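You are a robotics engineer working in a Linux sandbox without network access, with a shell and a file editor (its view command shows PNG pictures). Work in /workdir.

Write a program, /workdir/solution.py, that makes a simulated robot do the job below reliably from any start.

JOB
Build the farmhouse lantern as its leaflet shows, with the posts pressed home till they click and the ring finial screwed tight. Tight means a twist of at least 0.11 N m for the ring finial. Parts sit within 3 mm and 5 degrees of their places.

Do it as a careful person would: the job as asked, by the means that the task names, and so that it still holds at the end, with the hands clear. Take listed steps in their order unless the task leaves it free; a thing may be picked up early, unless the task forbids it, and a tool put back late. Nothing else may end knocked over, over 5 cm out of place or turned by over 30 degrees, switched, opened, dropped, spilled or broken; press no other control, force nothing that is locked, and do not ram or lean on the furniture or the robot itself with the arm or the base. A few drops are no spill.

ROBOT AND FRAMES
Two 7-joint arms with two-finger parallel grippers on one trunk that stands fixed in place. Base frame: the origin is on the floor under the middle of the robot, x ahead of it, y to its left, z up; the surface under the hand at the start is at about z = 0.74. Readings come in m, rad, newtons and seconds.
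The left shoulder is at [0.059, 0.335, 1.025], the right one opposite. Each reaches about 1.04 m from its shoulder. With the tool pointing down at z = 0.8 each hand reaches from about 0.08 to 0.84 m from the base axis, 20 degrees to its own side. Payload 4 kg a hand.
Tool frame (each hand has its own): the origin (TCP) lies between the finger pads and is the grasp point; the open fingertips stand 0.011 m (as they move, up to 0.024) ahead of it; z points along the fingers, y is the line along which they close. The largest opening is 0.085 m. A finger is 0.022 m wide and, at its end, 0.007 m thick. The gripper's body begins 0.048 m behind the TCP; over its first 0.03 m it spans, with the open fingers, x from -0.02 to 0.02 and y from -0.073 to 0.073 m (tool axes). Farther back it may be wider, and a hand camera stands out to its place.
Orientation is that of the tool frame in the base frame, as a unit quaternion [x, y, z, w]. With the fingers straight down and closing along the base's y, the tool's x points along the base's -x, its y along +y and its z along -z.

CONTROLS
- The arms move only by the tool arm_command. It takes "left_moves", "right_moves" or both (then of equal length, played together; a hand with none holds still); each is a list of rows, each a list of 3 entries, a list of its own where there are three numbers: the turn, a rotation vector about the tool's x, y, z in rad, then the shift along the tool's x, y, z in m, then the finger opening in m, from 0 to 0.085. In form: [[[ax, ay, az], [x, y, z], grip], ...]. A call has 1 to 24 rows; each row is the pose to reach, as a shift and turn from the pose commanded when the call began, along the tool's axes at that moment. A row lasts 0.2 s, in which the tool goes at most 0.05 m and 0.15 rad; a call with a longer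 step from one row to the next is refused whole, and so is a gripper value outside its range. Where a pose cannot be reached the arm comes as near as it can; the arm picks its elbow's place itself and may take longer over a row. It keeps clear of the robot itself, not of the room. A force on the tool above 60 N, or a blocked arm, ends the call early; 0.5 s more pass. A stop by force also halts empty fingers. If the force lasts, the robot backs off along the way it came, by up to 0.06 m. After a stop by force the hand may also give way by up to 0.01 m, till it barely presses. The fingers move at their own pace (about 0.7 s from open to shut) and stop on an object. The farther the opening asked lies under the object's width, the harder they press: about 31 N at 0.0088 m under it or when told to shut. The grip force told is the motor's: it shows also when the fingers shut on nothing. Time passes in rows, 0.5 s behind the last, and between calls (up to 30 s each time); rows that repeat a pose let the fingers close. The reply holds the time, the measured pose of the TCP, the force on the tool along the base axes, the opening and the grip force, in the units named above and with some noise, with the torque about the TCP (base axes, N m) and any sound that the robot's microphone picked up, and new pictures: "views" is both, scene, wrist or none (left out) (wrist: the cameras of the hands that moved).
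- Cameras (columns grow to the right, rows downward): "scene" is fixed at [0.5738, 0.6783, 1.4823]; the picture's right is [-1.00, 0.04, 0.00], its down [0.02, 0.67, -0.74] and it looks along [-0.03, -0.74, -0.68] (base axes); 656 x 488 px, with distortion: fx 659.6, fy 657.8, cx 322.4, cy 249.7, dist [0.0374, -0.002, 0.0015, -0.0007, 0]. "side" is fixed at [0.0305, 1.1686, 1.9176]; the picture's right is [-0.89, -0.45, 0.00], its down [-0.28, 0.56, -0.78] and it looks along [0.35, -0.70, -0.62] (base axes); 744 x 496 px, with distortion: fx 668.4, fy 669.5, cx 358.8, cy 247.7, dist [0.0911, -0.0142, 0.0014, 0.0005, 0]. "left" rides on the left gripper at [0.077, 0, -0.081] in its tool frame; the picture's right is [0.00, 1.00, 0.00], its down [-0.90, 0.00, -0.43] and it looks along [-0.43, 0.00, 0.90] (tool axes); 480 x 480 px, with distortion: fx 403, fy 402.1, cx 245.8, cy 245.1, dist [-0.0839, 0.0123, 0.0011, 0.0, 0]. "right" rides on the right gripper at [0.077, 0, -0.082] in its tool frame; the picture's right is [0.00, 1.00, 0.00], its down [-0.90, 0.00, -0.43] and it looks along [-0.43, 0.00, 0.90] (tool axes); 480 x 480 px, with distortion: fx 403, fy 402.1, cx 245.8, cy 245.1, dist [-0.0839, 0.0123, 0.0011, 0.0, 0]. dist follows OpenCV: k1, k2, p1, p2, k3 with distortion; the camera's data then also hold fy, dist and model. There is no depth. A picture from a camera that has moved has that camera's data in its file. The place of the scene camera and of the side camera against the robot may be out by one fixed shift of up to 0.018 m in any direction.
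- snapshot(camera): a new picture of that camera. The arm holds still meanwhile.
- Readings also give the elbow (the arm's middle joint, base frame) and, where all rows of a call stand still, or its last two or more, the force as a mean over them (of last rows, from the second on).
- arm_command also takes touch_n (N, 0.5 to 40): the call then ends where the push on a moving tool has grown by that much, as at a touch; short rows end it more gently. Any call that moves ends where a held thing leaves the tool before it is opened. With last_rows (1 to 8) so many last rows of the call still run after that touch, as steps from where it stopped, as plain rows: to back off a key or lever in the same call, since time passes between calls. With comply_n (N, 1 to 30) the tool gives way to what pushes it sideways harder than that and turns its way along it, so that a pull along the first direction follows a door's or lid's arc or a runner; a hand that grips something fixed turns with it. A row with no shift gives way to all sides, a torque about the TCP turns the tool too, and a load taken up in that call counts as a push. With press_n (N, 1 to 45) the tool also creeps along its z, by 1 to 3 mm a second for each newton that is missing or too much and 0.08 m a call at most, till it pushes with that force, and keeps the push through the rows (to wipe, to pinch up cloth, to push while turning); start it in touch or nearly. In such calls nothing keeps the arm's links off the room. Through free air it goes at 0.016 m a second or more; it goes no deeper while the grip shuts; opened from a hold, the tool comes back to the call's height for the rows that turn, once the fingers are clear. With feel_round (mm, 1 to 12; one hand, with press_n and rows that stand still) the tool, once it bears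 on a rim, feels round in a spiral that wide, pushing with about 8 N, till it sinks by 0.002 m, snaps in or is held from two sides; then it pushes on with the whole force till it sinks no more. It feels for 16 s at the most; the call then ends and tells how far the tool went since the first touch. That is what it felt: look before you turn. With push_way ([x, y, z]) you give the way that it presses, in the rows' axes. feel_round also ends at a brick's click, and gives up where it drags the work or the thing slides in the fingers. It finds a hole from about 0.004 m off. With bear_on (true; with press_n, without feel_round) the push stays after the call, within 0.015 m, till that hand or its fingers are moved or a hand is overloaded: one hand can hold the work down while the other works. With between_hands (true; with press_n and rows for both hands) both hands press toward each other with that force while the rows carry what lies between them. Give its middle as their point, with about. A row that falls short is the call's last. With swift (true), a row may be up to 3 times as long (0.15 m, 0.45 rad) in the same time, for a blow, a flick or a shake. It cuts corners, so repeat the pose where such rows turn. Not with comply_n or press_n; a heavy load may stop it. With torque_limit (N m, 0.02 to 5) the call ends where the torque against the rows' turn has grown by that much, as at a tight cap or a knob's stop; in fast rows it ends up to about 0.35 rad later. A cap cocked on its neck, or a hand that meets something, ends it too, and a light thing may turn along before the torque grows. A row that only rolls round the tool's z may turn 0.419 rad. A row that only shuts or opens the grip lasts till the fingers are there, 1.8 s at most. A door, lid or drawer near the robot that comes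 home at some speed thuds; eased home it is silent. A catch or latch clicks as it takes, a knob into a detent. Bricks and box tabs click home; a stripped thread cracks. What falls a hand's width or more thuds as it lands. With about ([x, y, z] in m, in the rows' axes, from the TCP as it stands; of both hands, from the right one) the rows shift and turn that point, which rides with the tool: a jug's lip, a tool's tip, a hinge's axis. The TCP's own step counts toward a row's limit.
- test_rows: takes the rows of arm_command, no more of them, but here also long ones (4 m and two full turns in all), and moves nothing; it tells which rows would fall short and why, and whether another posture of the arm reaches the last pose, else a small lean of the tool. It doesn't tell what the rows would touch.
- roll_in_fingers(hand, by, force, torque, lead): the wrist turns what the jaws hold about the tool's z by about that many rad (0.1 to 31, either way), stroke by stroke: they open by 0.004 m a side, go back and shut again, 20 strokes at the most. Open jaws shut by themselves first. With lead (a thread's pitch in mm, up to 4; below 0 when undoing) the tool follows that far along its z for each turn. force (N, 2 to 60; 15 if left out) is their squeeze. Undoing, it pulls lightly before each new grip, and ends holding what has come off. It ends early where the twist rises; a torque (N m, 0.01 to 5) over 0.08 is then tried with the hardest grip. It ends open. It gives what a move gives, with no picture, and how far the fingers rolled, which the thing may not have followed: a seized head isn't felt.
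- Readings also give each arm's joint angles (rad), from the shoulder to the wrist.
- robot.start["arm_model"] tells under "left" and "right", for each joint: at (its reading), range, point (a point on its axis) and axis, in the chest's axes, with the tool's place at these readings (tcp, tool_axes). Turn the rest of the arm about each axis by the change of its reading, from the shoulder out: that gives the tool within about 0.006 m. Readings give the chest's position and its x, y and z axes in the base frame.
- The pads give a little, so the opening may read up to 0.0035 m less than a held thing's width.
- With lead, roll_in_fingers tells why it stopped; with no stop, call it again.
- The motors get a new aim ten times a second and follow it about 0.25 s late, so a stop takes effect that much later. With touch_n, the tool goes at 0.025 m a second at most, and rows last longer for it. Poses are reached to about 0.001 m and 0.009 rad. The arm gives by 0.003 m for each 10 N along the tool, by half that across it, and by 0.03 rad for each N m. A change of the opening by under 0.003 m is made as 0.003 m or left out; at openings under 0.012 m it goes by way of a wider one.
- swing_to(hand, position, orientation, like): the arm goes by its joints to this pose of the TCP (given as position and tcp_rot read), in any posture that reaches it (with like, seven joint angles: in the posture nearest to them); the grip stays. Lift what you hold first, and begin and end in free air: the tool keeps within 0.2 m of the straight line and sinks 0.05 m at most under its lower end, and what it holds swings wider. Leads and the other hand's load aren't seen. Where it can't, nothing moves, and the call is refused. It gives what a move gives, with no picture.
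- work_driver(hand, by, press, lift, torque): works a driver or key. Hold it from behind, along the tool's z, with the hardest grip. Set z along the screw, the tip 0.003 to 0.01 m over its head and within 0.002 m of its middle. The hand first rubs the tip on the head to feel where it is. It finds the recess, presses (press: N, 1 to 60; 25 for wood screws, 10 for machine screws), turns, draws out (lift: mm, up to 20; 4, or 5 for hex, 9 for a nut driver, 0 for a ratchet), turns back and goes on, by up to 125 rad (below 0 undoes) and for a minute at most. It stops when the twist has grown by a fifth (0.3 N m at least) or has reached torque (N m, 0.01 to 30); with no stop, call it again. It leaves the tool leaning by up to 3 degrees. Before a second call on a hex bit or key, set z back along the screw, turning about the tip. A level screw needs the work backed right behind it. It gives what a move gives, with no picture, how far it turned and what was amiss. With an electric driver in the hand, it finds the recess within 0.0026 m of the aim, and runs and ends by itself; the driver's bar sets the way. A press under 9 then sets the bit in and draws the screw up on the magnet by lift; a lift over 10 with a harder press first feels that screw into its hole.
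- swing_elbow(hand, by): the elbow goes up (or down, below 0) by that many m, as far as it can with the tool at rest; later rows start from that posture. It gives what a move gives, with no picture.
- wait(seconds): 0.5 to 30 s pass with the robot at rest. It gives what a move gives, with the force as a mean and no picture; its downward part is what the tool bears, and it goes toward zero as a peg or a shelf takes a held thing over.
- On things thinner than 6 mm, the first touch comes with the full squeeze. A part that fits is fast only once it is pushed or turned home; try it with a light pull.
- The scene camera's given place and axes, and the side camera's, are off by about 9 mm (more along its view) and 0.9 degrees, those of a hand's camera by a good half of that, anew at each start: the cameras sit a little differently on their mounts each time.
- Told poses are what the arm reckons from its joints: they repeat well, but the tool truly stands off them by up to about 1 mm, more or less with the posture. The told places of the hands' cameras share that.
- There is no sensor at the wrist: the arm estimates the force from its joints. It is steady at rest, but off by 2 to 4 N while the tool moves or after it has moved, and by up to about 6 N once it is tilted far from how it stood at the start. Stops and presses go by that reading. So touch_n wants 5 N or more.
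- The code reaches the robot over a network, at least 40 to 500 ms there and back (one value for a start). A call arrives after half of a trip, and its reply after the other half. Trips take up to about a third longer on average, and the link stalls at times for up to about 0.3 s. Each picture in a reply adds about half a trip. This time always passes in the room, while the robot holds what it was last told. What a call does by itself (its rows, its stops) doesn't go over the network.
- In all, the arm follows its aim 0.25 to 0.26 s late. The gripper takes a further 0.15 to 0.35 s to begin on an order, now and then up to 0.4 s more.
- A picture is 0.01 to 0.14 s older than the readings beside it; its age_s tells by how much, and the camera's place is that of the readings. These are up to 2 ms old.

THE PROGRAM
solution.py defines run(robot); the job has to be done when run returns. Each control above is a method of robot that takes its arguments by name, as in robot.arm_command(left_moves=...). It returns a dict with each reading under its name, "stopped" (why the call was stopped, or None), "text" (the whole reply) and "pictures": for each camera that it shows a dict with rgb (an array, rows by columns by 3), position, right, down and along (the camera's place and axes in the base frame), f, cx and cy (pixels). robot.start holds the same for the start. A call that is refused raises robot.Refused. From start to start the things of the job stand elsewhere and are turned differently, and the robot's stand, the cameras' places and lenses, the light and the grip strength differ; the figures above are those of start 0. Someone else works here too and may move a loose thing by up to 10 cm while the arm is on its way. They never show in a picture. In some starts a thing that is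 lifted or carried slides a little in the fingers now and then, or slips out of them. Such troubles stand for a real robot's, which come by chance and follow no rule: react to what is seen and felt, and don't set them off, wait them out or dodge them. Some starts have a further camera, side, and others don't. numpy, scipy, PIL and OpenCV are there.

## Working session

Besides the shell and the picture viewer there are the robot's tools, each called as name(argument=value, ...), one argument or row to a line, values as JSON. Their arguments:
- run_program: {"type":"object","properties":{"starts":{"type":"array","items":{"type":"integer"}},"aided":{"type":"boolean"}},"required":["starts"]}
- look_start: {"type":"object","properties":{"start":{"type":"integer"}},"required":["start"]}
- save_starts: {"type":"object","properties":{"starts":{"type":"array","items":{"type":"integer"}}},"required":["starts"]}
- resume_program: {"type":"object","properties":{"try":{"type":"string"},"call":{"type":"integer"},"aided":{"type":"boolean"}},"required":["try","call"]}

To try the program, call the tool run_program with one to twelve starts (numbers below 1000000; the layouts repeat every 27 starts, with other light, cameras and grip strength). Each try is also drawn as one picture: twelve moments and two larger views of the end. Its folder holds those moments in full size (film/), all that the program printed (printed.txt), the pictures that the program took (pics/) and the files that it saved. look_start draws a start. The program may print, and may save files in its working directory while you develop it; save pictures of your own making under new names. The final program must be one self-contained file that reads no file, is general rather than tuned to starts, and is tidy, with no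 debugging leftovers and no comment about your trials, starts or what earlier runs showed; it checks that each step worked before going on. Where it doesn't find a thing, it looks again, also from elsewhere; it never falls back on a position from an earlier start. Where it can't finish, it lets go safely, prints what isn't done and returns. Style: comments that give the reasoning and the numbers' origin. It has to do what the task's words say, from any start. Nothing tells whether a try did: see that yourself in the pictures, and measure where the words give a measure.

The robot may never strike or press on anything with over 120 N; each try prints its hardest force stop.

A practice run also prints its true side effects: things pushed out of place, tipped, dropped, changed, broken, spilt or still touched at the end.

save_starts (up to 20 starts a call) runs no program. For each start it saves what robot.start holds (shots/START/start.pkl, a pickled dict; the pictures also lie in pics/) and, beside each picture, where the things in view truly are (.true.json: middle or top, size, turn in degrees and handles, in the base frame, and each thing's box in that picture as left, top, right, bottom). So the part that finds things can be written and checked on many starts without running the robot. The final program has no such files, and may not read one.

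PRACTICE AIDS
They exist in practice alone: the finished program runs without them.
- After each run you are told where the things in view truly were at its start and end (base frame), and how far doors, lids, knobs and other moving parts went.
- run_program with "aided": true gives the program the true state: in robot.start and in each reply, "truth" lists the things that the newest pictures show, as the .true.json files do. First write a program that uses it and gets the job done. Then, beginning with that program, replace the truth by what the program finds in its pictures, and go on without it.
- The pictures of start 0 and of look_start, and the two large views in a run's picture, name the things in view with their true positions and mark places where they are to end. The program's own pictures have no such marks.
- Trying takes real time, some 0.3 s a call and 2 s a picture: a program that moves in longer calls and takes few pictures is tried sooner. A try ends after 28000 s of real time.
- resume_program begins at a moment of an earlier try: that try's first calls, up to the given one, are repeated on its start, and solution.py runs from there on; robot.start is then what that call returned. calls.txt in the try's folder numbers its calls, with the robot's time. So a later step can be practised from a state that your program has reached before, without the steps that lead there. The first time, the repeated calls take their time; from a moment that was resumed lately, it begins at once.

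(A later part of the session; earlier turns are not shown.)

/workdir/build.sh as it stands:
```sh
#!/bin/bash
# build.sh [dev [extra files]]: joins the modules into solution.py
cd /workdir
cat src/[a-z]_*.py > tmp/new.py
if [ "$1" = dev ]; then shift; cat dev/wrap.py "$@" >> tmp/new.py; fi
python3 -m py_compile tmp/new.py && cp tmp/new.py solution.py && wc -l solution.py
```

```bash
cd /workdir && cat src/j_job.py
```

```text
# ------------------------------------------------------------------------------------------
# The leaflet's steps
# ------------------------------------------------------------------------------------------

class Unfinished(Exception):
    """A step has failed too often."""


class Builder(Worker):
    TRIES = 10

    def __init__(self, robot):
        super().__init__(robot)
        self.seat = None          # the seat that is being filled
        self.hand = self.right    # the hand that set the last part in

    # -- trying again --

    def persist(self, what, step, *arguments, tries=TRIES):
        """Do a step; after a mishap put things in order and try again. A fit that breaks down on a
        hopeless picture calls for a fresh look just as well."""
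        for attempt in range(tries):
            if attempt % 6 == 0:
                self.left.misses, self.right.misses = [], []
            try:
                if attempt:
                    self.recover(attempt)
                result = step(*arguments)
                print(f"done: {what}")
                return result
            except (Mishap, ValueError, cv2.error) as mishap:
                print(f"{what}: {mishap}")
        raise Unfinished(what)

    def check_hands(self):
        """A hand that carries nothing opens, lest it pull at what it was working on."""
        for hand in self.hands:
            if hand.load and hand.opening < hand.load.width - 4.5 * MM:
                self.strike(hand.load)
            if not hand.load:
                hand.grip(max(hand.order, 24 * MM))

    def look_in_seat(self, views, bar):
        """A missing part may have dropped into its seat. Chance fits agree by up to 0.45, so a fit
        that poor counts only once the part has been seen nowhere else."""
        for part in self.scene.loose(self.seat.kind):
            if norm(self.seat.error(part.T)[:3, 3]) < 6 * MM:
                self.gauge_free(part, self.seat, views, 0.6)
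        if self.seat.kind in self.scene.missing():
            part = Part(self.seat.kind, self.seat.T)
            self.scene.parts.append(part)
            if not self.gauge_free(part, self.seat, views, bar):
                self.scene.parts.remove(part)

    def recover(self, attempt):
        """Find out how things stand now."""
        scene = self.scene
        self.check_hands()
        if self.seat and attempt % 3 == 2:
            for part in scene.loose(self.seat.kind):
                self.strike(part)
        scene.wary = scene.base is None or bool(scene.missing())
        for hand in self.hands:
            self.get_clear(hand)
        if self.seat is None:
            return
        views = self.find_lantern()
        self.look_in_seat(views, 0.6)
        known, glimpses, self.glimpses = list(scene.parts), self.glimpses, []
        self.search(views + glimpses, scene.last_seen)
        for part in scene.loose():
            if part not in known:
                self.examine(part)
        self.look_in_seat(views, 0.4)
        for hand in self.hands:
            if hand.load and attempt % 3 == 0:
                with suppress(NoWay):
                    self.move_aside(hand.load)

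    def leave_off(self):
        """Put down what is held, and take both hands out of the way."""
        for hand in self.hands:
            try:
                self.check_hands()
                if hand.load:
                    self.move_aside(hand.load)
            except Mishap as mishap:
                print(f"putting down: {mishap}")
        for hand in self.hands:
            try:
                if hand.load:
                    hand.glide(raised(hand.T, -0.3), step=2 * MM, touch_n=TOUCH)
                    self.let_go(hand, hand.opening + 12 * MM)
                self.park(hand)
            except Mishap as mishap:
                print(f"parking: {mishap}")

    # -- parts that are set in --

    def candidates(self, seat):
        """The loose parts for a seat. One that lies on the base is in the way of the others."""
        parts = self.scene.loose(seat.kind)
        if not parts:
            raise Mishap(f"no {seat.kind.name} is to be seen")
        return [p for p in parts if np.abs(apply(inv(self.scene.base.T), p.middle)[:2]).max() < 68 * MM] or parts

    def fetch(self, seat):
        """Get a part into a hand, in a grip in which it can be set in."""
        scene, kind = self.scene, seat.kind
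        straight = kind.entry - kind.early + 3 * MM
        for _ in range(5):
            for hand in self.hands:
                plan = hand.load and hand.load.kind is kind and held_plan(scene, hand, seat.goals, straight)
                if plan:
                    return plan
                if hand.load:
                    self.move_aside(hand.load)
            parts = self.candidates(seat)
            with suppress(Askew):
                if plan := best_plan(scene, self.hands, parts, kind.grasps, seat.goals, straight):
                    self.approach(plan)
                    self.watch(plan, seat, [plan.take.back, plan.take.up, plan.leave.up, plan.leave.back])
                    self.take(plan)
                    return plan
                if plans := kind is not FINIAL and handover_plans(scene, self.hands, parts[0], seat.goals[0], straight):
                    self.hand_over(*plans, seat)
                else:
                    self.move_aside(parts[0])
        raise Mishap(f"no hand can set the {kind.name} in")

    def bring(self, seat):
        """Fetch a part and set it into its seat, with the other hand looking on. If the part has
        slid far in the fingers on the way, the hand needs another stance."""
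        for _ in range(3):
            plan = self.fetch(seat)
            hand = self.hand = plan.hand
            self.travel(hand, plan.leave.up.tools[-1], plan.leave.up.joints)
            if plan.take is None or hand.other.is_parked:
                self.watch(plan, seat, [plan.leave.up, plan.leave.back])
            self.check_ends(plan.part, self.align(plan.part, seat))
            if np.less(apart(inv(plan.part.local), plan.grasp.T), (8 * MM, 7 * DEG)).all():
                break
        self.insert(plan.part, seat)
        return plan

    def install(self, seat):
        part = next((p for p in self.scene.loose(seat.kind) if seat.holds(p.T)), None)
        if part is None:
            plan = self.bring(seat)
            part = plan.part
            self.let_go(plan.hand, plan.leave.opening)
            if not self.gauge_free(part, seat, [plan.hand.look(), plan.hand.other.look()]):
                self.lose(part, f"the {part.kind.name} isn't at its seat")
            if not seat.holds(part.T):
                raise Mishap(f"the {part.kind.name} doesn't sit right")
        self.count_in(part, seat)
        return part

    def fit_part(self, what, kind, anchor, offset):
        self.seat = Seat(kind, anchor, offset)
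        return self.persist(what, self.install, self.seat)

    def centre_wreath(self, wreath):
        """The wreath lands anywhere in its play, which is as wide as the job allows. If it lies
        far to one side, push it in with the side of the shut fingers."""
        base = self.scene.base
        seat = Seat(WREATH, base, np.eye(4))
        for _ in range(3):
            off = (wreath.T - base.T)[:3, 3] * [1, 1, 0]
            if norm(off) < 1.4 * MM:
                return
            # The wreath's radius and half a finger's width, with the fingertips 3 mm over the base.
            there = base.T[:3, 3] + unit(off) * (45 + 11) * MM + (3 * MM + fingertip(0)) * Z
            away = unit(off) * (norm(off) + 4 * MM)
            turns = np.array([(side, skew) for side in (0, 180) for skew in (0, 10, -10)])
            tools = [tool_pose(there + away, heading(off) + (side + skew) * DEG, 0.0) for side, skew in turns]
            hand = self.reach_in(tools, np.abs(turns[:, 1]) / 10, 0.0, self.hand)
            start = hand.aim
            hand.glide(shift(-away) @ start, step=1 * MM, touch_n=TOUCH)
            hand.glide(start, step=4 * MM)
            self.get_clear(hand)
            hand.grip(WIDE_OPEN)
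            self.gauge_free(wreath, seat, [hand.look(), hand.other.look()])
            self.count_in(wreath, seat)

    def press_home(self, post, clicks):
        """A post slides in the fingers before its catch takes, so push on its top with the
        fingertips, astride the dowel. The hand leans a little, so that a known edge of the
        tips bears, and that edge goes over the post's axis; more lean makes the wrist give."""
        if self.line.clicks > clicks:
            return
        top, opening = apply(post.T, (POST_LENGTH + 4) * MM * Z), 12 * MM
        turns = np.array([(yaw, lean) for yaw in range(-90, 91, 15) for lean in (3, 6, 9, 12, 16)])
        tools = [tool_pose(top, yaw * DEG, lean * DEG) @ shift(9.5 * MM, 0, -fingertip(opening)) for yaw, lean in turns]
        hand = self.reach_in(tools, (turns[:, 1] / 6) ** 2, opening, self.hand)
        above = hand.aim
        touched = hand.glide(raised(above, -16 * MM), step=1 * MM, touch_n=TOUCH)
        for force in (26, 38):
            # The catch takes at about 16 N. The post has 2 mm to go; a hand that went further has slid off.
            if touched and self.line.clicks == clicks and hand.T[2, 3] > above[2, 3] - 9 * MM:
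                hand.press(force, rows=8)
        hand.glide(raised(hand.T, 45 * MM), step=10 * MM)
        if self.line.clicks == clicks:
            raise Mishap("the post doesn't click")

    # -- the finial --

    ROUND_RING = 60 * MM     # an opening that clears the ring, which is 43 mm across
    STROKE_END = 100 * DEG   # of the wrist's roll, whose ends are at 175 degrees either way
    # The twist reads -0.1 to 0.25 N m while the finial runs free, so 0.42 is at least 0.17 N m: well
    # over the 0.11 asked for, and well under the 0.8 that the thread bears. The loose lantern would
    # turn along at 0.2 N m; pressed onto the board with 25 N it holds about 0.7.
    TIGHT, HOLD_DOWN = 0.42, 25

    def clear_round_base(self):
        """Move what lies so near the base that no hand could get at it once the lantern is up. The finial
        is too small to tell from afar how it lies."""
        scene = self.scene
        for finial in scene.loose(FINIAL):
            self.examine(finial)
        lantern = Body([Solid(box(68, 68, -24, POST_LENGTH + 20), box(25, 25, 200, 220))], scene.base.T)
        bodies = scene.obstacles(*scene.parts) + [lantern]
        for part in [p for p in scene.parts if p.kind in (ROOF, DISC, FINIAL)]:
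            sites = (Site(hand, part.kind, part.kind.grasps, part.T, 20 * MM, bodies) for hand in self.hands)
            if part.host or not any(stance.cost < 6 for site in sites for _, _, stance in site.workable(12)):
                self.move_aside(part)

    def straddle(self, finial, seat):
        """Lower open fingers over the ring, with the other hand looking on from the side. Returns the first."""
        sites = [Site(hand, FINIAL, ASTRIDE, finial.T, 0.0, self.scene.obstacles(finial), cant=2) for hand in self.hands]
        plans = [Plan(site.hand, finial, grasp, stance, stance) for site in sites for _, grasp, stance in site.workable(2)]
        plan = min(plans, key=lambda plan: plan.take.cost, default=None)
        if plan is None:
            raise Mishap("no hand reaches the ring from above")
        self.approach(plan)
        self.watch(plan, seat, [plan.take.back])
        if plan.hand.glide(plan.take.back.tools[0], step=5 * MM, touch_n=TOUCH + 2):
            raise Mishap("the fingers met something on the way to the ring")
        return plan.hand

    def look_at_ring(self, hand, finial, seat):
        """Open, roll the wrist back by half a turn, and see how the ring stands."""
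        hand.grip(self.ROUND_RING)
        hand.note_aim(None)
        if hand.rolled > 25 * DEG:
            hand.roll(-np.pi, 20 * DEG)
        caught = seat.to_go(finial.T) < seat.CAUGHT
        if not (self.gauge_free(finial, seat, [hand.look(), hand.other.look()]) and seat.holds(finial.T)):
            if caught:
                raise Mishap("the finial can't be made out")
            self.lose(finial, "the finial doesn't stand on the stud")

    @staticmethod
    def square_up(hand, finial, seat, higher):
        """Set the fingers square to the ring. Their tips would be only 1.8 mm over its foot, so a little higher."""
        tool = min((seat.home(finial.T) @ grasp.T for grasp in ASTRIDE), key=lambda T: apart(T, hand.T)[1])
        hand.glide(hand.eased(raised(tool, higher), finial.middle, 8 * DEG), step=4 * MM, turn_step=0.14)

    def stands_firm(self, hand):
        """The twist reads too unsteadily in a move, so turn on in small steps and read it at rest.
        From its seat the finial takes 18 degrees to come tight."""
        hand.press(self.HOLD_DOWN)
        for _ in range(6):
            if hand.twist < self.TIGHT:
                hand.roll(4 * DEG, 2 * DEG, press_n=self.HOLD_DOWN)
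        return hand.twist >= self.TIGHT

    def wring(self, hand, force):
        """Grip the ring, bear down and turn to the end of the stroke. True if it came tight before."""
        hand.grip(0.0)
        if not 4 * MM < hand.opening < 10 * MM:
            raise Mishap("the fingers didn't shut on the ring")
        hand.press(force)
        tight, limit = False, 0.3 if force == self.HOLD_DOWN else 0.45
        for _ in range(5):
            if hand.rolled < self.STROKE_END - 2 * DEG and not tight:
                stopped = hand.roll(min(self.STROKE_END - hand.rolled, 120 * DEG), 5 * DEG, press_n=force, torque_limit=limit)
                tight = (stopped or hand.twist > limit) and self.stands_firm(hand)
        # A light press, so that the fingers don't dive when they open. It leaves the commanded pose 5 mm deep.
        hand.press(7)
        hand.grip(self.ROUND_RING)
        hand.play([raised(hand.aim, 5 * MM)])
        return tight

    def screw_on(self, seat):
        """Half a turn at a time. The thread is started under a light push. While the finial runs
        free, the fingers stay 12 mm apart and drive the ring like a fork, which puts no side load
        on the loose roof. For the last two strokes or so they grip it and hold the lantern down."""
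        finial = (self.scene.fitted(FINIAL) or [self.install(seat)])[0]
        hand = self.straddle(finial, seat)
        self.look_at_ring(hand, finial, seat)
        to_go = seat.LENGTH
        for stroke in range(24):
            to_go = min(to_go, seat.to_go(finial.T))
            caught, forked = to_go < seat.CAUGHT, 1.2 * MM < to_go < seat.CAUGHT
            self.square_up(hand, finial, seat, (3 if forked else 1) * MM)
            start, lag, tight = hand.rolled, 13 * DEG * forked, False   # the ring's play in the fork
            if forked:
                hand.grip(12 * MM)
                hand.roll(self.STROKE_END - start, 12 * DEG)
            else:
                tight = self.wring(hand, self.HOLD_DOWN if caught else 7 if stroke < 4 else 15)
            to_go -= caught * seat.LEAD * max(hand.rolled - start - lag, 0.0) / (2 * np.pi)
            yaw = yaw_of(inv(seat.T) @ hand.T @ inv(ASTRIDE[0].T)) + lag
            finial.local = inv(self.scene.base.T) @ seat.T @ upright((max(to_go, 0.0) - seat.LENGTH) * Z, yaw)
            self.look_at_ring(hand, finial, seat)
            if tight and seat.to_go(finial.T) > 1.8 * MM:
                raise Mishap("the finial jams before it is down on the disc")
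            if tight:
                self.get_clear(hand)
                return
        raise Mishap("the finial isn't tight")

    def build(self):
        self.persist("finding the parts", self.survey)
        base = self.scene.base
        holder = self.fit_part("candle holder", HOLDER, base, shift(-12 * MM * Z))
        wreath = self.fit_part("wreath", WREATH, holder, shift(12 * MM * Z))
        self.persist("centring the wreath", self.centre_wreath, wreath)
        self.fit_part("candle", CANDLE, holder, shift(4 * MM * Z))
        with suppress(Unfinished):
            self.persist("making room round the base", self.clear_round_base, tries=3)
        # Far ones first, so that no hand has to reach over what stands already.
        for number, (x, y) in enumerate(CORNERS, 1):
            clicks = self.line.clicks
            post = self.fit_part(f"post {number}", POST, base, shift(x * MM, y * MM, 0))
            self.persist(f"pressing post {number} home", self.press_home, post, clicks)
        for number, side in enumerate((0, -90, 90, 180), 1):
            self.fit_part(f"panel {number}", PANEL, base, turn(side * DEG * Z) @ shift(PITCH * MM * X))
        frame = self.fit_part("top frame", FRAME, base, shift(POST_LENGTH * MM * Z))
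        roof = self.fit_part("roof", ROOF, frame, shift(4 * MM * Z))
        self.fit_part("disc", DISC, roof, shift(DISC_SEAT * MM * Z))
        self.seat = Thread(FINIAL, roof, shift(((DISC_SEAT + 10) * MM + Thread.LENGTH) * Z))
        self.persist("ring finial", self.screw_on, self.seat)


def run(robot):
    builder = Builder(robot)
    try:
        builder.build()
        print("The lantern is built.")
    except Unfinished as step:
        print(f"Not done: {step}, and the steps after it.")
    finally:
        builder.leave_off()
```

```bash
cd /workdir && cat tmp/mockA.txt | cut -c1-200; cat dev/wrap.py | head -80
```

```text
layout 0 t 998 swings 162 short rows 5 ['approach', 'grip', 'play', 'call'] cpu 46
layout 2 t 1004 swings 169 short rows 0  cpu 39
layout 12 t 951 swings 144 short rows 21 ['approach', 'grip', 'play', 'call'] cpu 53
layout 25 t 978 swings 160 short rows 0  cpu 39


# ---- development wrapper: records replies, logs inner results ----
import pickle as _pk, time as _tm, traceback as _tb, builtins as _bi
np.set_printoptions(precision=2, suppress=True, linewidth=200)
_LOG = []; _STATE = {'t': 0, 'n': 0, 'truth': {}, 'pic': 0}
def _six(T): s = to_six(T); return np.r_[s[:3] / DEG, s[3:] / MM]
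_LINES = []
def print(*a):
    line = ' '.join([f"[{_STATE['n']} {_STATE['t']:.0f}s]"] + [str(x) for x in a]); _LINES.append(line)
    if _STATE.get('echo'): _bi.print(line)
    e = __import__('sys').exc_info()[1]
    if isinstance(e, (ValueError, cv2.error)) and '    ' not in a: _LINES.append(_tb.format_exc())
_TRUE = {'base':'lantern base','candle holder':'candle holder','wreath':'boxwood candle ring','candle':'pillar candle','post':'corner post','panel':'cross panel','top frame':'top frame','roof':'lantern roof','disc':'roof disc','ring finial':'ring finial'}
def _vs(kind, T):
    L = _STATE['truth'].get(_TRUE[kind.name])
    if not L: return ''
    c = apply(T, kind.shape.middle); t = min(L, key=lambda t: norm(np.array(t['centre']) - c))
    return f"vs truth {np.round((c - t['centre']) * 1000, 1)} tilt {tilt_of(T) / DEG:.1f}/{t['tilt']}"
class _Rec:
    def __init__(s, robot):
        s._r = robot; s.start = robot.start; s.Refused = robot.Refused; s._keep('start', {}, robot.start)
    def _keep(s, name, kw, r):
        _STATE['t'] = r.get('t', _STATE['t'])
        if 'truth' in r:
            t = r['truth']; t = t['things'] if isinstance(t, dict) else t; seen = {}
            for k in t: seen.setdefault(k['name'], []).append(k)
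            _STATE['truth'] = seen
        c = dict(r)
        c['pictures'] = {n: {**p, 'rgb': None} for n, p in (r.get('pictures') or {}).items()}
        _LOG.append((name, kw, c))
    def __getattr__(s, name):
        def f(**kw):
            _STATE['n'] += 1
            try: r = getattr(s._r, name)(**kw)
            except s.Refused as e:
                _LOG.append((name, kw, str(e))); raise
            s._keep(name, kw, r)
            odd = [l for l in r['text'].split('\n') if l.startswith('heard') or 'reach' in l]
            if r.get('stopped') or odd:
                h = kw.get('hand') or ('left' if 'left_moves' in kw else 'right')
                print('    ', name, h, (r.get('stopped') or '')[:50], odd or '', 'F', r.get(h + '_force'))
            return r
        return f
def _after(cls, name, say):
    old = getattr(cls, name)
    def new(self, *a, **k):
        t = _tm.process_time(); r = old(self, *a, **k); m = say(self, r, _tm.process_time() - t, *a, **k)
        if m: print('    ', name, m)
        return r
    setattr(cls, name, new)
def _desc(T): return f"lean {angle_between(T[:3,2],-Z)/DEG:.0f} cam {heading(T[:3,0])/DEG:.0f} at {T[:3,3]}"
_after(Scene, 'calibrate', lambda s, r, t, v: f"{r:.2f} {_vs(BASE, s.base.T)} yaw {yaw_of(s.base.T)/DEG:.2f}")
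_after(Scene, 'seek', lambda s, r, t, kind, *a, **k: f"{kind.name} {len(r)} {t:.1f}s " + '; '.join(f'{apply(T, kind.shape.middle)} tilt {tilt_of(T) / DEG:.0f} ' + _vs(kind, T) for T in r))
_after(Scene, 'strays', lambda s, r, t, kind, v: f"{kind.name} {len(v)} views {t:.0f}s " + '; '.join(f'colour {c:.2f} edges {e:.2f} at {apply(T, kind.shape.middle)} tilt {tilt_of(T) / DEG:.0f} ' + _vs(kind, T) for c, e, T in r))
_after(Scene, 'refine_askew', lambda s, r, t, kind, T, v, but=(), spread=None: spread and f"{kind.name} edges {r[1]:.2f} colour {np.round(verdict(s.scans(v, kind, *but), kind.shape, r[0]), 2)} moved {_six(inv(T) @ r[0])} {_vs(kind, r[0])}")
_after(Worker, 'gauge_held', lambda s, r, t, p, *a: f"{p.kind.name} agree {r.agreement:.2f} lantern {r.lantern:.2f} slid {_six(r.grip @ inv(p.local))} base {_six(inv(s.scene.base.T) @ r.base.T)[2:]} {t:.1f}s")
_after(Gauge, 'measure', lambda s, r, t, v, re: _STATE.update(last=f"agree {s.agreement:.2f} lantern {s.lantern:.2f} base {_six(inv(s.scene.base.T) @ s.base.T)[2:]}"))
def _feet(p, seat):
    G = seat.home(p.T); d = (apply(p.T, p.kind.feet) - apply(G, p.kind.feet)) * 1000
    return f"feet {d[np.argmax(norm(d[:, :2]))]} turn {rotvec(inv(G) @ p.T) / DEG}"
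_after(Worker, 'align', lambda s, r, t, p, seat, **k: _feet(p, seat) + ' ' + _vs(p.kind, p.T))
_after(Worker, 'sink', lambda s, r, t, p, seat, a: _feet(p, seat))
_after(Worker, 'viewpoint', lambda s, r, t, plan, *a: f"{plan.hand.other.name} {_desc(r[0]) if r else None} {t:.1f}s")
_after(Worker, 'approach', lambda s, r, t, plan: f"{plan.hand.name} take {_desc(plan.take.back.tools[0])} | leave {_desc(plan.leave.T @ plan.grasp.T)}")
_after(Worker, 'take', lambda s, r, t, plan: f"width {plan.part.width * 1000:.1f} in hand {_six(plan.part.local @ plan.grasp.T)}")
_after(Hand, 'swing_to', lambda s, r, t, T, q: (not r or np.abs(s.joints - q).max() > 0.25 or apart(s.T, T)[0] > 0.003) and f"{s.name} {r} posture off {s.joints - q} pose {_six(inv(T) @ s.T)}")
_after(Worker, 'gauge_free', lambda s, r, t, p, seat, *v: f"{p.kind.name} {r} {_STATE['last']} error {_six(seat.error(p.T))} " + (f"to go {seat.to_go(p.T) * 1000:.2f} yaw {yaw_of(p.T) / DEG:.0f} " if p.kind is FINIAL else '') + _vs(p.kind, p.T))
_after(Worker, 'reach_in', lambda s, r, t, *a: f"{r.name} {_desc(r.T)}")
_after(Worker, 'move_aside', lambda s, r, t, p: f"{p.kind.name} to {p.T[:3, 3]} {_vs(p.kind, p.T)}")
_after(Scene, 'follow_lantern', lambda s, r, t, v: f"{r} {_vs(BASE, s.base.T)} {t:.1f}s")
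_after(Hand, 'roll', lambda s, r, t, a, step, **k: f"{a / DEG:.0f} {k or ''} -> {r} at {s.rolled / DEG:.0f} z {s.T[2, 3] * 1000:.1f} F {s.reading('force')} M {s.reading('moment')} open {s.opening * 1000:.1f}")
_after(Hand, 'press', lambda s, r, t, f, **k: f"{f} at {s.T[:3, 3] * 1000} F {s.reading('force')} M {s.reading('moment')}")
_after(Scene, 'way_round', lambda s, r, t, p, v: f"{p.kind.name} {r:.1f} {_vs(p.kind, p.T)}")
_SNAPS = []
def _snap(W, tag, part=None, seat=None, **more):
    sc = W.scene; P = sc.parts
    def ix(p): return P.index(p) if p in P else None
    seat = seat or getattr(W, 'seat', None)
    _SNAPS.append(dict(tag=tag, n=_STATE['n'], board=sc.board.copy(), wary=sc.wary, base=ix(sc.base), part=ix(part), more=more,
```

```bash
cd /workdir && ./build.sh dev
```

```text
3037 solution.py
```

run_program(
  starts=[270,273,276,278,279,280,283,284,287,289,292,296],
)

```text
start 270: the program ran to its end; ended at 1570 s after 696 calls; force stops 0; side effects: none; picture: runs/033_start270/film.png
truly, at the start (base frame, m): candle holder middle [0.534, -0.257, 0.762], turned 81.0 degrees; boxwood candle ring middle [0.68, -0.255, 0.757], turned -90.0 degrees; pillar candle middle [0.789, -0.156, 0.788], turned 70.0 degrees; cross panel middle [0.575, 0.255, 0.813], turned -90.0 degrees; cross panel middle [0.64, 0.255, 0.813], turned -90.0 degrees; cross panel middle [0.705, 0.255, 0.813], turned -90.0 degrees; cross panel middle [0.77, 0.255, 0.813], turned -90.0 degrees; top frame middle [0.834, -0.427, 0.757], turned 83.0 degrees; lantern roof middle [0.561, -0.389, 0.79], turned 16.0 degrees; roof disc middle [0.555, 0.053, 0.762], turned -90.0 degrees; corner post middle [0.575, 0.125, 0.83], turned -90.0 degrees; corner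 post middle [0.64, 0.125, 0.83], turned -90.0 degrees; corner post middle [0.705, 0.125, 0.83], turned -90.0 degrees; corner post middle [0.77, 0.125, 0.83], turned -90.0 degrees; ring finial middle [0.659, -0.176, 0.756], turned -23.0 degrees; lantern base middle [0.66, -0.065, 0.761], turned -90.0 degrees
truly, at the end (base frame, m): candle holder middle [0.659, -0.065, 0.774], turned 95.0 degrees; boxwood candle ring middle [0.66, -0.066, 0.781], turned -74.0 degrees; pillar candle middle [0.659, -0.065, 0.804], turned 84.0 degrees; cross panel middle [0.712, -0.065, 0.837], turned -90.0 degrees; cross panel middle [0.66, -0.013, 0.837], turned 0.0 degrees; cross panel middle [0.66, -0.117, 0.837], turned 0.0 degrees; cross panel middle [0.608, -0.066, 0.837], turned -90.0 degrees; top frame middle [0.66, -0.066, 0.909], turned 90.0 degrees; lantern roof middle [0.659, -0.066, 0.949], turned -1.0 degrees; roof disc middle [0.658, -0.066, 0.978], turned -46.0 degrees; corner post middle [0.608, -0.013, 0.838], turned -91.0 degrees; corner post middle [0.608, -0.117, 0.838], turned -91.0 degrees; corner post middle [0.712, -0.013, 0.838], turned -90.0 degrees; corner post middle [0.712, -0.117, 0.838], turned -90.0 degrees; ring finial middle [0.659, -0.066, 1.01], turned 108.0 degrees
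mishaps 1 | [689 1549s] The lantern is built.

start 273: the program ran to its end; ended at 1508 s after 682 calls; force stops 0; side effects: none; picture: runs/033_start273/film.png
truly, at the start (base frame, m): candle holder middle [0.534, -0.233, 0.762], turned 167.0 degrees; boxwood candle ring middle [0.63, -0.205, 0.757], turned -90.0 degrees; pillar candle middle [0.742, -0.148, 0.788], turned -173.0 degrees; cross panel middle [0.525, 0.305, 0.813], turned -90.0 degrees; cross panel middle [0.59, 0.305, 0.813], turned -90.0 degrees; cross panel middle [0.655, 0.305, 0.813], turned -90.0 degrees; cross panel middle [0.72, 0.305, 0.813], turned -90.0 degrees; top frame middle [0.68, -0.389, 0.76], turned 6.0 degrees; lantern roof middle [0.45, -0.355, 0.788], turned -78.0 degrees; roof disc middle [0.505, 0.103, 0.762], turned -90.0 degrees; corner post middle [0.525, 0.175, 0.83], turned -90.0 degrees; corner post middle [0.59, 0.175, 0.83], turned -90.0 degrees; corner post middle [0.655, 0.175, 0.83], turned -90.0 degrees; corner post middle [0.72, 0.175, 0.83], turned -90.0 degrees; ring finial middle [0.572, -0.315, 0.756], turned 121.0 degrees; lantern base middle [0.61, -0.015, 0.761], turned -90.0 degrees
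truly, at the end (base frame, m): candle holder middle [0.611, -0.015, 0.774], turned -178.0 degrees; boxwood candle ring middle [0.61, -0.015, 0.781], turned -62.0 degrees; pillar candle middle [0.611, -0.014, 0.804], turned -157.0 degrees; cross panel middle [0.663, -0.015, 0.837], turned 90.0 degrees; cross panel middle [0.611, 0.037, 0.837], turned 0.0 degrees; cross panel middle [0.611, -0.067, 0.837], turned 0.0 degrees; cross panel middle [0.559, -0.015, 0.837], turned -90.0 degrees; top frame middle [0.611, -0.015, 0.909], turned -1.0 degrees; lantern roof middle [0.61, -0.016, 0.949], turned 179.0 degrees; roof disc middle [0.611, -0.016, 0.978], turned -120.0 degrees; corner post middle [0.559, 0.037, 0.838], turned -90.0 degrees; corner post middle [0.663, 0.037, 0.838], turned -90.0 degrees; corner post middle [0.559, -0.067, 0.838], turned -90.0 degrees; corner post middle [0.663, -0.067, 0.838], turned -90.0 degrees; ring finial middle [0.61, -0.016, 1.01], turned 123.0 degrees
mishaps 1 | [676 1489s] The lantern is built.

start 276: the program ran to its end; ended at 1256 s after 681 calls; force stops 0; side effects: none; picture: runs/033_start276/film.png
truly, at the start (base frame, m): candle holder middle [0.508, -0.236, 0.762], turned -105.0 degrees; boxwood candle ring middle [0.63, -0.205, 0.757], turned -90.0 degrees; pillar candle middle [0.737, -0.063, 0.788], turned -83.0 degrees; cross panel middle [0.525, 0.305, 0.813], turned -90.0 degrees; cross panel middle [0.59, 0.305, 0.813], turned -90.0 degrees; cross panel middle [0.655, 0.305, 0.813], turned -90.0 degrees; cross panel middle [0.72, 0.305, 0.813], turned -90.0 degrees; top frame middle [0.762, -0.356, 0.76], turned -11.0 degrees; lantern roof middle [0.47, -0.389, 0.79], turned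 89.0 degrees; roof disc middle [0.505, 0.103, 0.762], turned -90.0 degrees; corner post middle [0.525, 0.175, 0.83], turned -90.0 degrees; corner post middle [0.59, 0.175, 0.83], turned -90.0 degrees; corner post middle [0.655, 0.175, 0.83], turned -90.0 degrees; corner post middle [0.72, 0.175, 0.83], turned -90.0 degrees; ring finial middle [0.604, -0.335, 0.756], turned 129.0 degrees; lantern base middle [0.61, -0.015, 0.761], turned -90.0 degrees
truly, at the end (base frame, m): candle holder middle [0.611, -0.015, 0.774], turned -89.0 degrees; boxwood candle ring middle [0.611, -0.014, 0.781], turned -61.0 degrees; pillar candle middle [0.61, -0.015, 0.804], turned -68.0 degrees; cross panel middle [0.558, -0.015, 0.837], turned -90.0 degrees; cross panel middle [0.611, 0.037, 0.837], turned 0.0 degrees; cross panel middle [0.61, -0.067, 0.837], turned 0.0 degrees; cross panel middle [0.663, -0.015, 0.837], turned -90.0 degrees; top frame middle [0.611, -0.015, 0.909], turned -1.0 degrees; lantern roof middle [0.611, -0.015, 0.949], turned 88.0 degrees; roof disc middle [0.611, -0.015, 0.978], turned -122.0 degrees; corner post middle [0.559, 0.037, 0.838], turned -90.0 degrees; corner post middle [0.663, 0.037, 0.838], turned -90.0 degrees; corner post middle [0.559, -0.067, 0.838], turned -90.0 degrees; corner post middle [0.663, -0.067, 0.838], turned -90.0 degrees; ring finial middle [0.611, -0.015, 1.01], turned 117.0 degrees
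mishaps 1 | [674 1238s] The lantern is built.

start 278: the program ran to its end; ended at 1717 s after 773 calls; force stops 0; side effects: none; picture: runs/033_start278/film.png
truly, at the start (base frame, m): candle holder middle [0.534, -0.291, 0.762], turned -114.0 degrees; boxwood candle ring middle [0.742, -0.256, 0.757], turned 116.0 degrees; pillar candle middle [0.802, -0.103, 0.788], turned -150.0 degrees; cross panel middle [0.575, 0.255, 0.813], turned -90.0 degrees; cross panel middle [0.64, 0.255, 0.813], turned -90.0 degrees; cross panel middle [0.705, 0.255, 0.813], turned -90.0 degrees; cross panel middle [0.77, 0.255, 0.813], turned -90.0 degrees; top frame middle [0.796, -0.441, 0.759], turned -16.0 degrees; lantern roof middle [0.595, -0.42, 0.79], turned 144.0 degrees; roof disc middle [0.555, 0.053, 0.762], turned -90.0 degrees; corner post middle [0.575, 0.125, 0.83], turned -90.0 degrees; corner post middle [0.64, 0.125, 0.83], turned -90.0 degrees; corner post middle [0.705, 0.125, 0.83], turned -90.0 degrees; corner post middle [0.77, 0.125, 0.83], turned -90.0 degrees; ring finial middle [0.59, -0.179, 0.756], turned -18.0 degrees; lantern base middle [0.66, -0.065, 0.761], turned -90.0 degrees
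truly, at the end (base frame, m): candle holder middle [0.659, -0.066, 0.774], turned -86.0 degrees; boxwood candle ring middle [0.66, -0.066, 0.781], turned 129.0 degrees; pillar candle middle [0.659, -0.066, 0.804], turned -139.0 degrees; cross panel middle [0.712, -0.066, 0.837], turned -91.0 degrees; cross panel middle [0.66, -0.014, 0.837], turned 0.0 degrees; cross panel middle [0.659, -0.117, 0.837], turned -1.0 degrees; cross panel middle [0.608, -0.066, 0.837], turned -90.0 degrees; top frame middle [0.659, -0.066, 0.909], turned 0.0 degrees; lantern roof middle [0.659, -0.066, 0.949], turned 179.0 degrees; roof disc middle [0.659, -0.067, 0.978], turned -46.0 degrees; corner post middle [0.608, -0.013, 0.838], turned -90.0 degrees; corner post middle [0.608, -0.117, 0.838], turned -90.0 degrees; corner post middle [0.712, -0.014, 0.838], turned -91.0 degrees; corner post middle [0.712, -0.118, 0.838], turned -90.0 degrees; ring finial middle [0.659, -0.066, 1.01], turned 96.0 degrees
mishaps 2 | [766 1698s] The lantern is built.

start 279: the program ran to its end; ended at 1589 s after 755 calls; force stops 0; side effects: none; picture: runs/033_start279/film.png
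truly, at the start (base frame, m): candle holder middle [0.49, -0.2, 0.762], turned 149.0 degrees; boxwood candle ring middle [0.739, -0.18, 0.757], turned -94.0 degrees; pillar candle middle [0.724, 0.02, 0.788], turned -148.0 degrees; cross panel middle [0.525, 0.305, 0.813], turned -90.0 degrees; cross panel middle [0.59, 0.305, 0.813], turned -90.0 degrees; cross panel middle [0.655, 0.305, 0.813], turned -90.0 degrees; cross panel middle [0.72, 0.305, 0.813], turned -90.0 degrees; top frame middle [0.652, -0.379, 0.761], turned 41.0 degrees; lantern roof middle [0.466, -0.338, 0.79], turned 71.0 degrees; roof disc middle [0.505, 0.103, 0.762], turned -90.0 degrees; corner post middle [0.525, 0.175, 0.83], turned -90.0 degrees; corner post middle [0.59, 0.175, 0.83], turned -90.0 degrees; corner post middle [0.655, 0.175, 0.83], turned -90.0 degrees; corner post middle [0.72, 0.175, 0.83], turned -90.0 degrees; ring finial middle [0.487, -0.099, 0.756], turned -147.0 degrees; lantern base middle [0.61, -0.015, 0.761], turned -90.0 degrees
truly, at the end (base frame, m): candle holder middle [0.612, -0.015, 0.774], turned 163.0 degrees; boxwood candle ring middle [0.611, -0.013, 0.781], turned -93.0 degrees; pillar candle middle [0.611, -0.015, 0.804], turned -148.0 degrees; cross panel middle [0.559, -0.015, 0.837], turned -90.0 degrees; cross panel middle [0.612, 0.037, 0.837], turned 0.0 degrees; cross panel middle [0.611, -0.067, 0.837], turned 0.0 degrees; cross panel middle [0.662, -0.015, 0.837], turned -90.0 degrees; top frame middle [0.611, -0.015, 0.909], turned 90.0 degrees; lantern roof middle [0.612, -0.014, 0.949], turned 89.0 degrees; roof disc middle [0.612, -0.013, 0.978], turned -119.0 degrees; corner post middle [0.559, 0.037, 0.838], turned -90.0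 degrees; corner post middle [0.663, 0.037, 0.838], turned -90.0 degrees; corner post middle [0.559, -0.067, 0.838], turned -91.0 degrees; corner post middle [0.663, -0.067, 0.838], turned -90.0 degrees; ring finial middle [0.612, -0.014, 1.01], turned 57.0 degrees
mishaps 2 | [748 1569s] The lantern is built.

start 280: the program ran to its end; ended at 1440 s after 714 calls; force stops 0; side effects: none; picture: runs/033_start280/film.png
truly, at the start (base frame, m): candle holder middle [0.459, -0.157, 0.761], turned -154.0 degrees; boxwood candle ring middle [0.63, -0.205, 0.757], turned -90.0 degrees; pillar candle middle [0.737, -0.105, 0.788], turned -173.0 degrees; cross panel middle [0.525, 0.305, 0.813], turned -90.0 degrees; cross panel middle [0.59, 0.305, 0.813], turned -90.0 degrees; cross panel middle [0.655, 0.305, 0.813], turned -90.0 degrees; cross panel middle [0.72, 0.305, 0.813], turned -90.0 degrees; top frame middle [0.804, -0.346, 0.754], turned 73.0 degrees; lantern roof middle [0.477, -0.352, 0.79], turned -145.0 degrees; roof disc middle [0.505, 0.103, 0.762], turned -90.0 degrees; corner post middle [0.525, 0.175, 0.83], turned -90.0 degrees; corner post middle [0.59, 0.175, 0.83], turned -90.0 degrees; corner post middle [0.655, 0.175, 0.83], turned -90.0 degrees; corner post middle [0.72, 0.175, 0.83], turned -90.0 degrees; ring finial middle [0.61, -0.118, 0.756], turned 177.0 degrees; lantern base middle [0.61, -0.015, 0.761], turned -90.0 degrees
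truly, at the end (base frame, m): candle holder middle [0.615, -0.011, 0.774], turned 154.0 degrees; boxwood candle ring middle [0.614, -0.013, 0.781], turned -90.0 degrees; pillar candle middle [0.615, -0.01, 0.804], turned -156.0 degrees; cross panel middle [0.667, -0.01, 0.837], turned 90.0 degrees; cross panel middle [0.563, -0.01, 0.837], turned -90.0 degrees; cross panel middle [0.615, 0.041, 0.837], turned 0.0 degrees; cross panel middle [0.614, -0.062, 0.837], turned 0.0 degrees; top frame middle [0.615, -0.011, 0.909], turned 89.0 degrees; lantern roof middle [0.615, -0.011, 0.949], turned 179.0 degrees; roof disc middle [0.615, -0.011, 0.978], turned -32.0 degrees; corner post middle [0.563, 0.041, 0.838], turned -90.0 degrees; corner post middle [0.667, 0.041, 0.838], turned -89.0 degrees; corner post middle [0.563, -0.063, 0.838], turned -90.0 degrees; corner post middle [0.667, -0.063, 0.838], turned -90.0 degrees; ring finial middle [0.615, -0.011, 1.01], turned 107.0 degrees
mishaps 1 | [707 1421s] The lantern is built.

start 283: the program ran to its end; ended at 1584 s after 747 calls; force stops 0; side effects: none; picture: runs/033_start283/film.png
truly, at the start (base frame, m): candle holder middle [0.525, -0.286, 0.762], turned -64.0 degrees; boxwood candle ring middle [0.724, -0.247, 0.757], turned -10.0 degrees; pillar candle middle [0.784, -0.118, 0.788], turned -21.0 degrees; cross panel middle [0.575, 0.255, 0.813], turned -90.0 degrees; cross panel middle [0.64, 0.255, 0.813], turned -90.0 degrees; cross panel middle [0.705, 0.255, 0.813], turned -90.0 degrees; cross panel middle [0.77, 0.255, 0.813], turned -90.0 degrees; top frame middle [0.749, -0.494, 0.758], turned 39.0 degrees; lantern roof middle [0.549, -0.497, 0.789], turned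 -129.0 degrees; roof disc middle [0.555, 0.053, 0.762], turned -90.0 degrees; corner post middle [0.575, 0.125, 0.83], turned -90.0 degrees; corner post middle [0.64, 0.125, 0.83], turned -90.0 degrees; corner post middle [0.705, 0.125, 0.83], turned -90.0 degrees; corner post middle [0.77, 0.125, 0.83], turned -90.0 degrees; ring finial middle [0.528, -0.189, 0.756], turned -146.0 degrees; lantern base middle [0.66, -0.065, 0.761], turned -90.0 degrees
truly, at the end (base frame, m): candle holder middle [0.661, -0.066, 0.774], turned -34.0 degrees; boxwood candle ring middle [0.661, -0.065, 0.781], turned 5.0 degrees; pillar candle middle [0.661, -0.066, 0.804], turned -7.0 degrees; cross panel middle [0.712, -0.065, 0.837], turned -90.0 degrees; cross panel middle [0.661, -0.013, 0.837], turned 0.0 degrees; cross panel middle [0.66, -0.117, 0.837], turned 0.0 degrees; cross panel middle [0.608, -0.065, 0.837], turned -90.0 degrees; top frame middle [0.661, -0.065, 0.909], turned 89.0 degrees; lantern roof middle [0.661, -0.065, 0.949], turned -91.0 degrees; roof disc middle [0.661, -0.066, 0.978], turned -46.0 degrees; corner post middle [0.609, -0.013, 0.838], turned -90.0 degrees; corner post middle [0.608, -0.117, 0.838], turned -90.0 degrees; corner post middle [0.713, -0.013, 0.838], turned -91.0 degrees; corner post middle [0.712, -0.117, 0.838], turned -90.0 degrees; ring finial middle [0.661, -0.065, 1.01], turned 111.0 degrees
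mishaps 2 | [741 1566s] The lantern is built.

start 284: the program ran to its end; ended at 1507 s after 733 calls; force stops 0; side effects: none; picture: runs/033_start284/film.png
truly, at the start (base frame, m): candle holder middle [0.57, -0.255, 0.762], turned -90.0 degrees; boxwood candle ring middle [0.68, -0.255, 0.757], turned -90.0 degrees; pillar candle middle [0.785, -0.224, 0.788], turned 83.0 degrees; cross panel middle [0.575, 0.255, 0.813], turned -90.0 degrees; cross panel middle [0.64, 0.255, 0.813], turned -90.0 degrees; cross panel middle [0.705, 0.255, 0.813], turned -90.0 degrees; cross panel middle [0.77, 0.255, 0.813], turned -90.0 degrees; top frame middle [0.841, -0.432, 0.757], turned 157.0 degrees; lantern roof middle [0.638, -0.418, 0.79], turned -88.0 degrees; roof disc middle [0.555, 0.053, 0.762], turned -90.0 degrees; corner post middle [0.575, 0.125, 0.83], turned -90.0 degrees; corner post middle [0.64, 0.125, 0.83], turned -90.0 degrees; corner post middle [0.705, 0.125, 0.83], turned -90.0 degrees; corner post middle [0.77, 0.125, 0.83], turned -90.0 degrees; ring finial middle [0.582, -0.183, 0.756], turned -94.0 degrees; lantern base middle [0.66, -0.065, 0.761], turned -90.0 degrees
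truly, at the end (base frame, m): candle holder middle [0.66, -0.066, 0.774], turned -79.0 degrees; boxwood candle ring middle [0.66, -0.066, 0.781], turned -73.0 degrees; pillar candle middle [0.661, -0.065, 0.804], turned 100.0 degrees; cross panel middle [0.711, -0.065, 0.837], turned -90.0 degrees; cross panel middle [0.66, -0.014, 0.837], turned -1.0 degrees; cross panel middle [0.659, -0.117, 0.837], turned 0.0 degrees; cross panel middle [0.608, -0.066, 0.837], turned -90.0 degrees; top frame middle [0.659, -0.066, 0.909], turned 180.0 degrees; lantern roof middle [0.659, -0.066, 0.949], turned -91.0 degrees; roof disc middle [0.658, -0.066, 0.978], turned -46.0 degrees; corner post middle [0.608, -0.013, 0.838], turned -90.0 degrees; corner post middle [0.608, -0.117, 0.838], turned -90.0 degrees; corner post middle [0.712, -0.014, 0.838], turned -90.0 degrees; corner post middle [0.712, -0.118, 0.838], turned -90.0 degrees; ring finial middle [0.659, -0.066, 1.01], turned 108.0 degrees
mishaps 2 | [726 1488s] The lantern is built.

start 287: the program ran to its end; ended at 1495 s after 723 calls; force stops 0; side effects: none; picture: runs/033_start287/film.png
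truly, at the start (base frame, m): candle holder middle [0.543, -0.334, 0.762], turned 88.0 degrees; boxwood candle ring middle [0.694, -0.258, 0.757], turned 36.0 degrees; pillar candle middle [0.735, -0.035, 0.788], turned -20.0 degrees; cross panel middle [0.525, 0.205, 0.813], turned -90.0 degrees; cross panel middle [0.59, 0.205, 0.813], turned -90.0 degrees; cross panel middle [0.655, 0.205, 0.813], turned -90.0 degrees; cross panel middle [0.72, 0.205, 0.813], turned -90.0 degrees; top frame middle [0.78, -0.432, 0.758], turned 119.0 degrees; lantern roof middle [0.522, -0.483, 0.79], turned 29.0 degrees; roof disc middle [0.505, 0.003, 0.762], turned -90.0 degrees; corner post middle [0.525, 0.075, 0.83], turned -90.0 degrees; corner post middle [0.59, 0.075, 0.83], turned -90.0 degrees; corner post middle [0.655, 0.075, 0.83], turned -90.0 degrees; corner post middle [0.72, 0.075, 0.83], turned -90.0 degrees; ring finial middle [0.645, -0.395, 0.756], turned -23.0 degrees; lantern base middle [0.61, -0.115, 0.761], turned -90.0 degrees
truly, at the end (base frame, m): candle holder middle [0.61, -0.114, 0.774], turned 103.0 degrees; boxwood candle ring middle [0.61, -0.113, 0.781], turned 51.0 degrees; pillar candle middle [0.61, -0.114, 0.804], turned -34.0 degrees; cross panel middle [0.662, -0.113, 0.837], turned -90.0 degrees; cross panel middle [0.558, -0.115, 0.837], turned -90.0 degrees; cross panel middle [0.609, -0.062, 0.837], turned 0.0 degrees; cross panel middle [0.61, -0.166, 0.837], turned 0.0 degrees; top frame middle [0.609, -0.115, 0.909], turned 90.0 degrees; lantern roof middle [0.609, -0.115, 0.949], turned 89.0 degrees; roof disc middle [0.609, -0.116, 0.978], turned -46.0 degrees; corner post middle [0.558, -0.062, 0.838], turned -89.0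 degrees; corner post middle [0.558, -0.166, 0.838], turned -90.0 degrees; corner post middle [0.662, -0.062, 0.838], turned -89.0 degrees; corner post middle [0.662, -0.166, 0.838], turned -90.0 degrees; ring finial middle [0.609, -0.115, 1.01], turned 117.0 degrees
mishaps 2 | [718 1480s] The lantern is built.

start 289: the program ran to its end; ended at 1583 s after 675 calls; force stops 0; side effects: none; picture: runs/033_start289/film.png
truly, at the start (base frame, m): candle holder middle [0.537, -0.203, 0.762], turned -72.0 degrees; boxwood candle ring middle [0.63, -0.155, 0.757], turned -90.0 degrees; pillar candle middle [0.729, 0.015, 0.788], turned 147.0 degrees; cross panel middle [0.525, 0.355, 0.813], turned -90.0 degrees; cross panel middle [0.59, 0.355, 0.813], turned -90.0 degrees; cross panel middle [0.655, 0.355, 0.813], turned -90.0 degrees; cross panel middle [0.72, 0.355, 0.813], turned -90.0 degrees; top frame middle [0.781, -0.281, 0.757], turned -85.0 degrees; lantern roof middle [0.502, -0.372, 0.79], turned -111.0 degrees; roof disc middle [0.505, 0.153, 0.762], turned -90.0 degrees; corner post middle [0.525, 0.225, 0.83], turned -90.0 degrees; corner post middle [0.59, 0.225, 0.83], turned -90.0 degrees; corner post middle [0.655, 0.225, 0.83], turned -90.0 degrees; corner post middle [0.72, 0.225, 0.83], turned -90.0 degrees; ring finial middle [0.497, -0.031, 0.756], turned -76.0 degrees; lantern base middle [0.61, 0.035, 0.761], turned -90.0 degrees
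truly, at the end (base frame, m): candle holder middle [0.611, 0.034, 0.774], turned -57.0 degrees; boxwood candle ring middle [0.609, 0.034, 0.781], turned -62.0 degrees; pillar candle middle [0.611, 0.034, 0.804], turned 145.0 degrees; cross panel middle [0.663, 0.033, 0.837], turned -90.0 degrees; cross panel middle [0.61, 0.086, 0.837], turned 179.0 degrees; cross panel middle [0.609, -0.018, 0.837], turned 179.0 degrees; cross panel middle [0.558, 0.034, 0.837], turned 90.0 degrees; top frame middle [0.61, 0.033, 0.909], turned -90.0 degrees; lantern roof middle [0.61, 0.033, 0.949], turned -92.0 degrees; roof disc middle [0.609, 0.033, 0.978], turned -122.0 degrees; corner post middle [0.663, 0.086, 0.838], turned -90.0 degrees; corner post middle [0.662, -0.018, 0.838], turned -91.0 degrees; corner post middle [0.559, 0.086, 0.838], turned -90.0 degrees; corner post middle [0.558, -0.018, 0.838], turned -91.0 degrees; ring finial middle [0.61, 0.033, 1.01], turned 59.0 degrees
mishaps 1 | [667 1560s] The lantern is built.

start 292: the program ran to its end; ended at 1407 s after 737 calls; force stops 0; side effects: none; picture: runs/033_start292/film.png
truly, at the start (base frame, m): candle holder middle [0.503, -0.292, 0.759], turned -109.0 degrees; boxwood candle ring middle [0.68, -0.255, 0.757], turned -90.0 degrees; pillar candle middle [0.78, -0.167, 0.788], turned 89.0 degrees; cross panel middle [0.575, 0.255, 0.813], turned -90.0 degrees; cross panel middle [0.64, 0.255, 0.813], turned -90.0 degrees; cross panel middle [0.705, 0.255, 0.813], turned -90.0 degrees; cross panel middle [0.77, 0.255, 0.813], turned -90.0 degrees; top frame middle [0.783, -0.387, 0.763], turned -89.0 degrees; lantern roof middle [0.576, -0.502, 0.788], turned 3.0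 degrees; roof disc middle [0.555, 0.053, 0.762], turned -90.0 degrees; corner post middle [0.575, 0.125, 0.83], turned -90.0 degrees; corner post middle [0.64, 0.125, 0.83], turned -90.0 degrees; corner post middle [0.705, 0.125, 0.83], turned -90.0 degrees; corner post middle [0.77, 0.125, 0.83], turned -90.0 degrees; ring finial middle [0.592, -0.172, 0.756], turned 151.0 degrees; lantern base middle [0.66, -0.065, 0.761], turned -90.0 degrees
truly, at the end (base frame, m): candle holder middle [0.66, -0.065, 0.774], turned -153.0 degrees; boxwood candle ring middle [0.66, -0.066, 0.781], turned -75.0 degrees; pillar candle middle [0.66, -0.064, 0.804], turned 109.0 degrees; cross panel middle [0.712, -0.065, 0.837], turned -90.0 degrees; cross panel middle [0.66, -0.013, 0.837], turned 0.0 degrees; cross panel middle [0.659, -0.117, 0.837], turned 0.0 degrees; cross panel middle [0.608, -0.065, 0.837], turned -90.0 degrees; top frame middle [0.659, -0.066, 0.909], turned 0.0 degrees; lantern roof middle [0.659, -0.066, 0.949], turned 90.0 degrees; roof disc middle [0.659, -0.067, 0.978], turned -46.0 degrees; corner post middle [0.608, -0.013, 0.838], turned -91.0 degrees; corner post middle [0.608, -0.117, 0.838], turned -91.0 degrees; corner post middle [0.712, -0.013, 0.838], turned -89.0 degrees; corner post middle [0.712, -0.117, 0.838], turned -90.0 degrees; ring finial middle [0.659, -0.066, 1.01], turned 107.0 degrees
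mishaps 1 | [730 1388s] The lantern is built.

start 296: the program ran to its end; ended at 1564 s after 717 calls; force stops 0; side effects: none; picture: runs/033_start296/film.png
truly, at the start (base frame, m): candle holder middle [0.666, -0.44, 0.762], turned 131.0 degrees; boxwood candle ring middle [0.719, -0.251, 0.757], turned -21.0 degrees; pillar candle middle [0.77, -0.041, 0.788], turned -174.0 degrees; cross panel middle [0.575, 0.255, 0.813], turned -90.0 degrees; cross panel middle [0.64, 0.255, 0.813], turned -90.0 degrees; cross panel middle [0.705, 0.255, 0.813], turned -90.0 degrees; cross panel middle [0.77, 0.255, 0.813], turned -90.0 degrees; top frame middle [0.814, -0.428, 0.759], turned 46.0 degrees; lantern roof middle [0.535, -0.439, 0.79], turned 175.0 degrees; roof disc middle [0.555, 0.053, 0.762], turned -90.0 degrees; corner post middle [0.575, 0.125, 0.83], turned -90.0 degrees; corner post middle [0.64, 0.125, 0.83], turned -90.0 degrees; corner post middle [0.705, 0.125, 0.83], turned -90.0 degrees; corner post middle [0.77, 0.125, 0.83], turned -90.0 degrees; ring finial middle [0.596, -0.184, 0.756], turned 84.0 degrees; lantern base middle [0.66, -0.065, 0.761], turned -90.0 degrees
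truly, at the end (base frame, m): candle holder middle [0.661, -0.065, 0.774], turned 176.0 degrees; boxwood candle ring middle [0.659, -0.064, 0.781], turned -5.0 degrees; pillar candle middle [0.661, -0.065, 0.804], turned -160.0 degrees; cross panel middle [0.712, -0.066, 0.837], turned -90.0 degrees; cross panel middle [0.66, -0.014, 0.837], turned 0.0 degrees; cross panel middle [0.659, -0.117, 0.837], turned 0.0 degrees; cross panel middle [0.608, -0.065, 0.837], turned -90.0 degrees; top frame middle [0.66, -0.066, 0.909], turned 0.0 degrees; lantern roof middle [0.66, -0.066, 0.949], turned 178.0 degrees; roof disc middle [0.66, -0.066, 0.978], turned -46.0 degrees; corner post middle [0.608, -0.013, 0.838], turned -90.0 degrees; corner post middle [0.608, -0.117, 0.838], turned -91.0 degrees; corner post middle [0.712, -0.013, 0.838], turned -90.0 degrees; corner post middle [0.712, -0.117, 0.838], turned -90.0 degrees; ring finial middle [0.66, -0.066, 1.01], turned 108.0 degrees
mishaps 1 | [710 1544s] The lantern is built.
```

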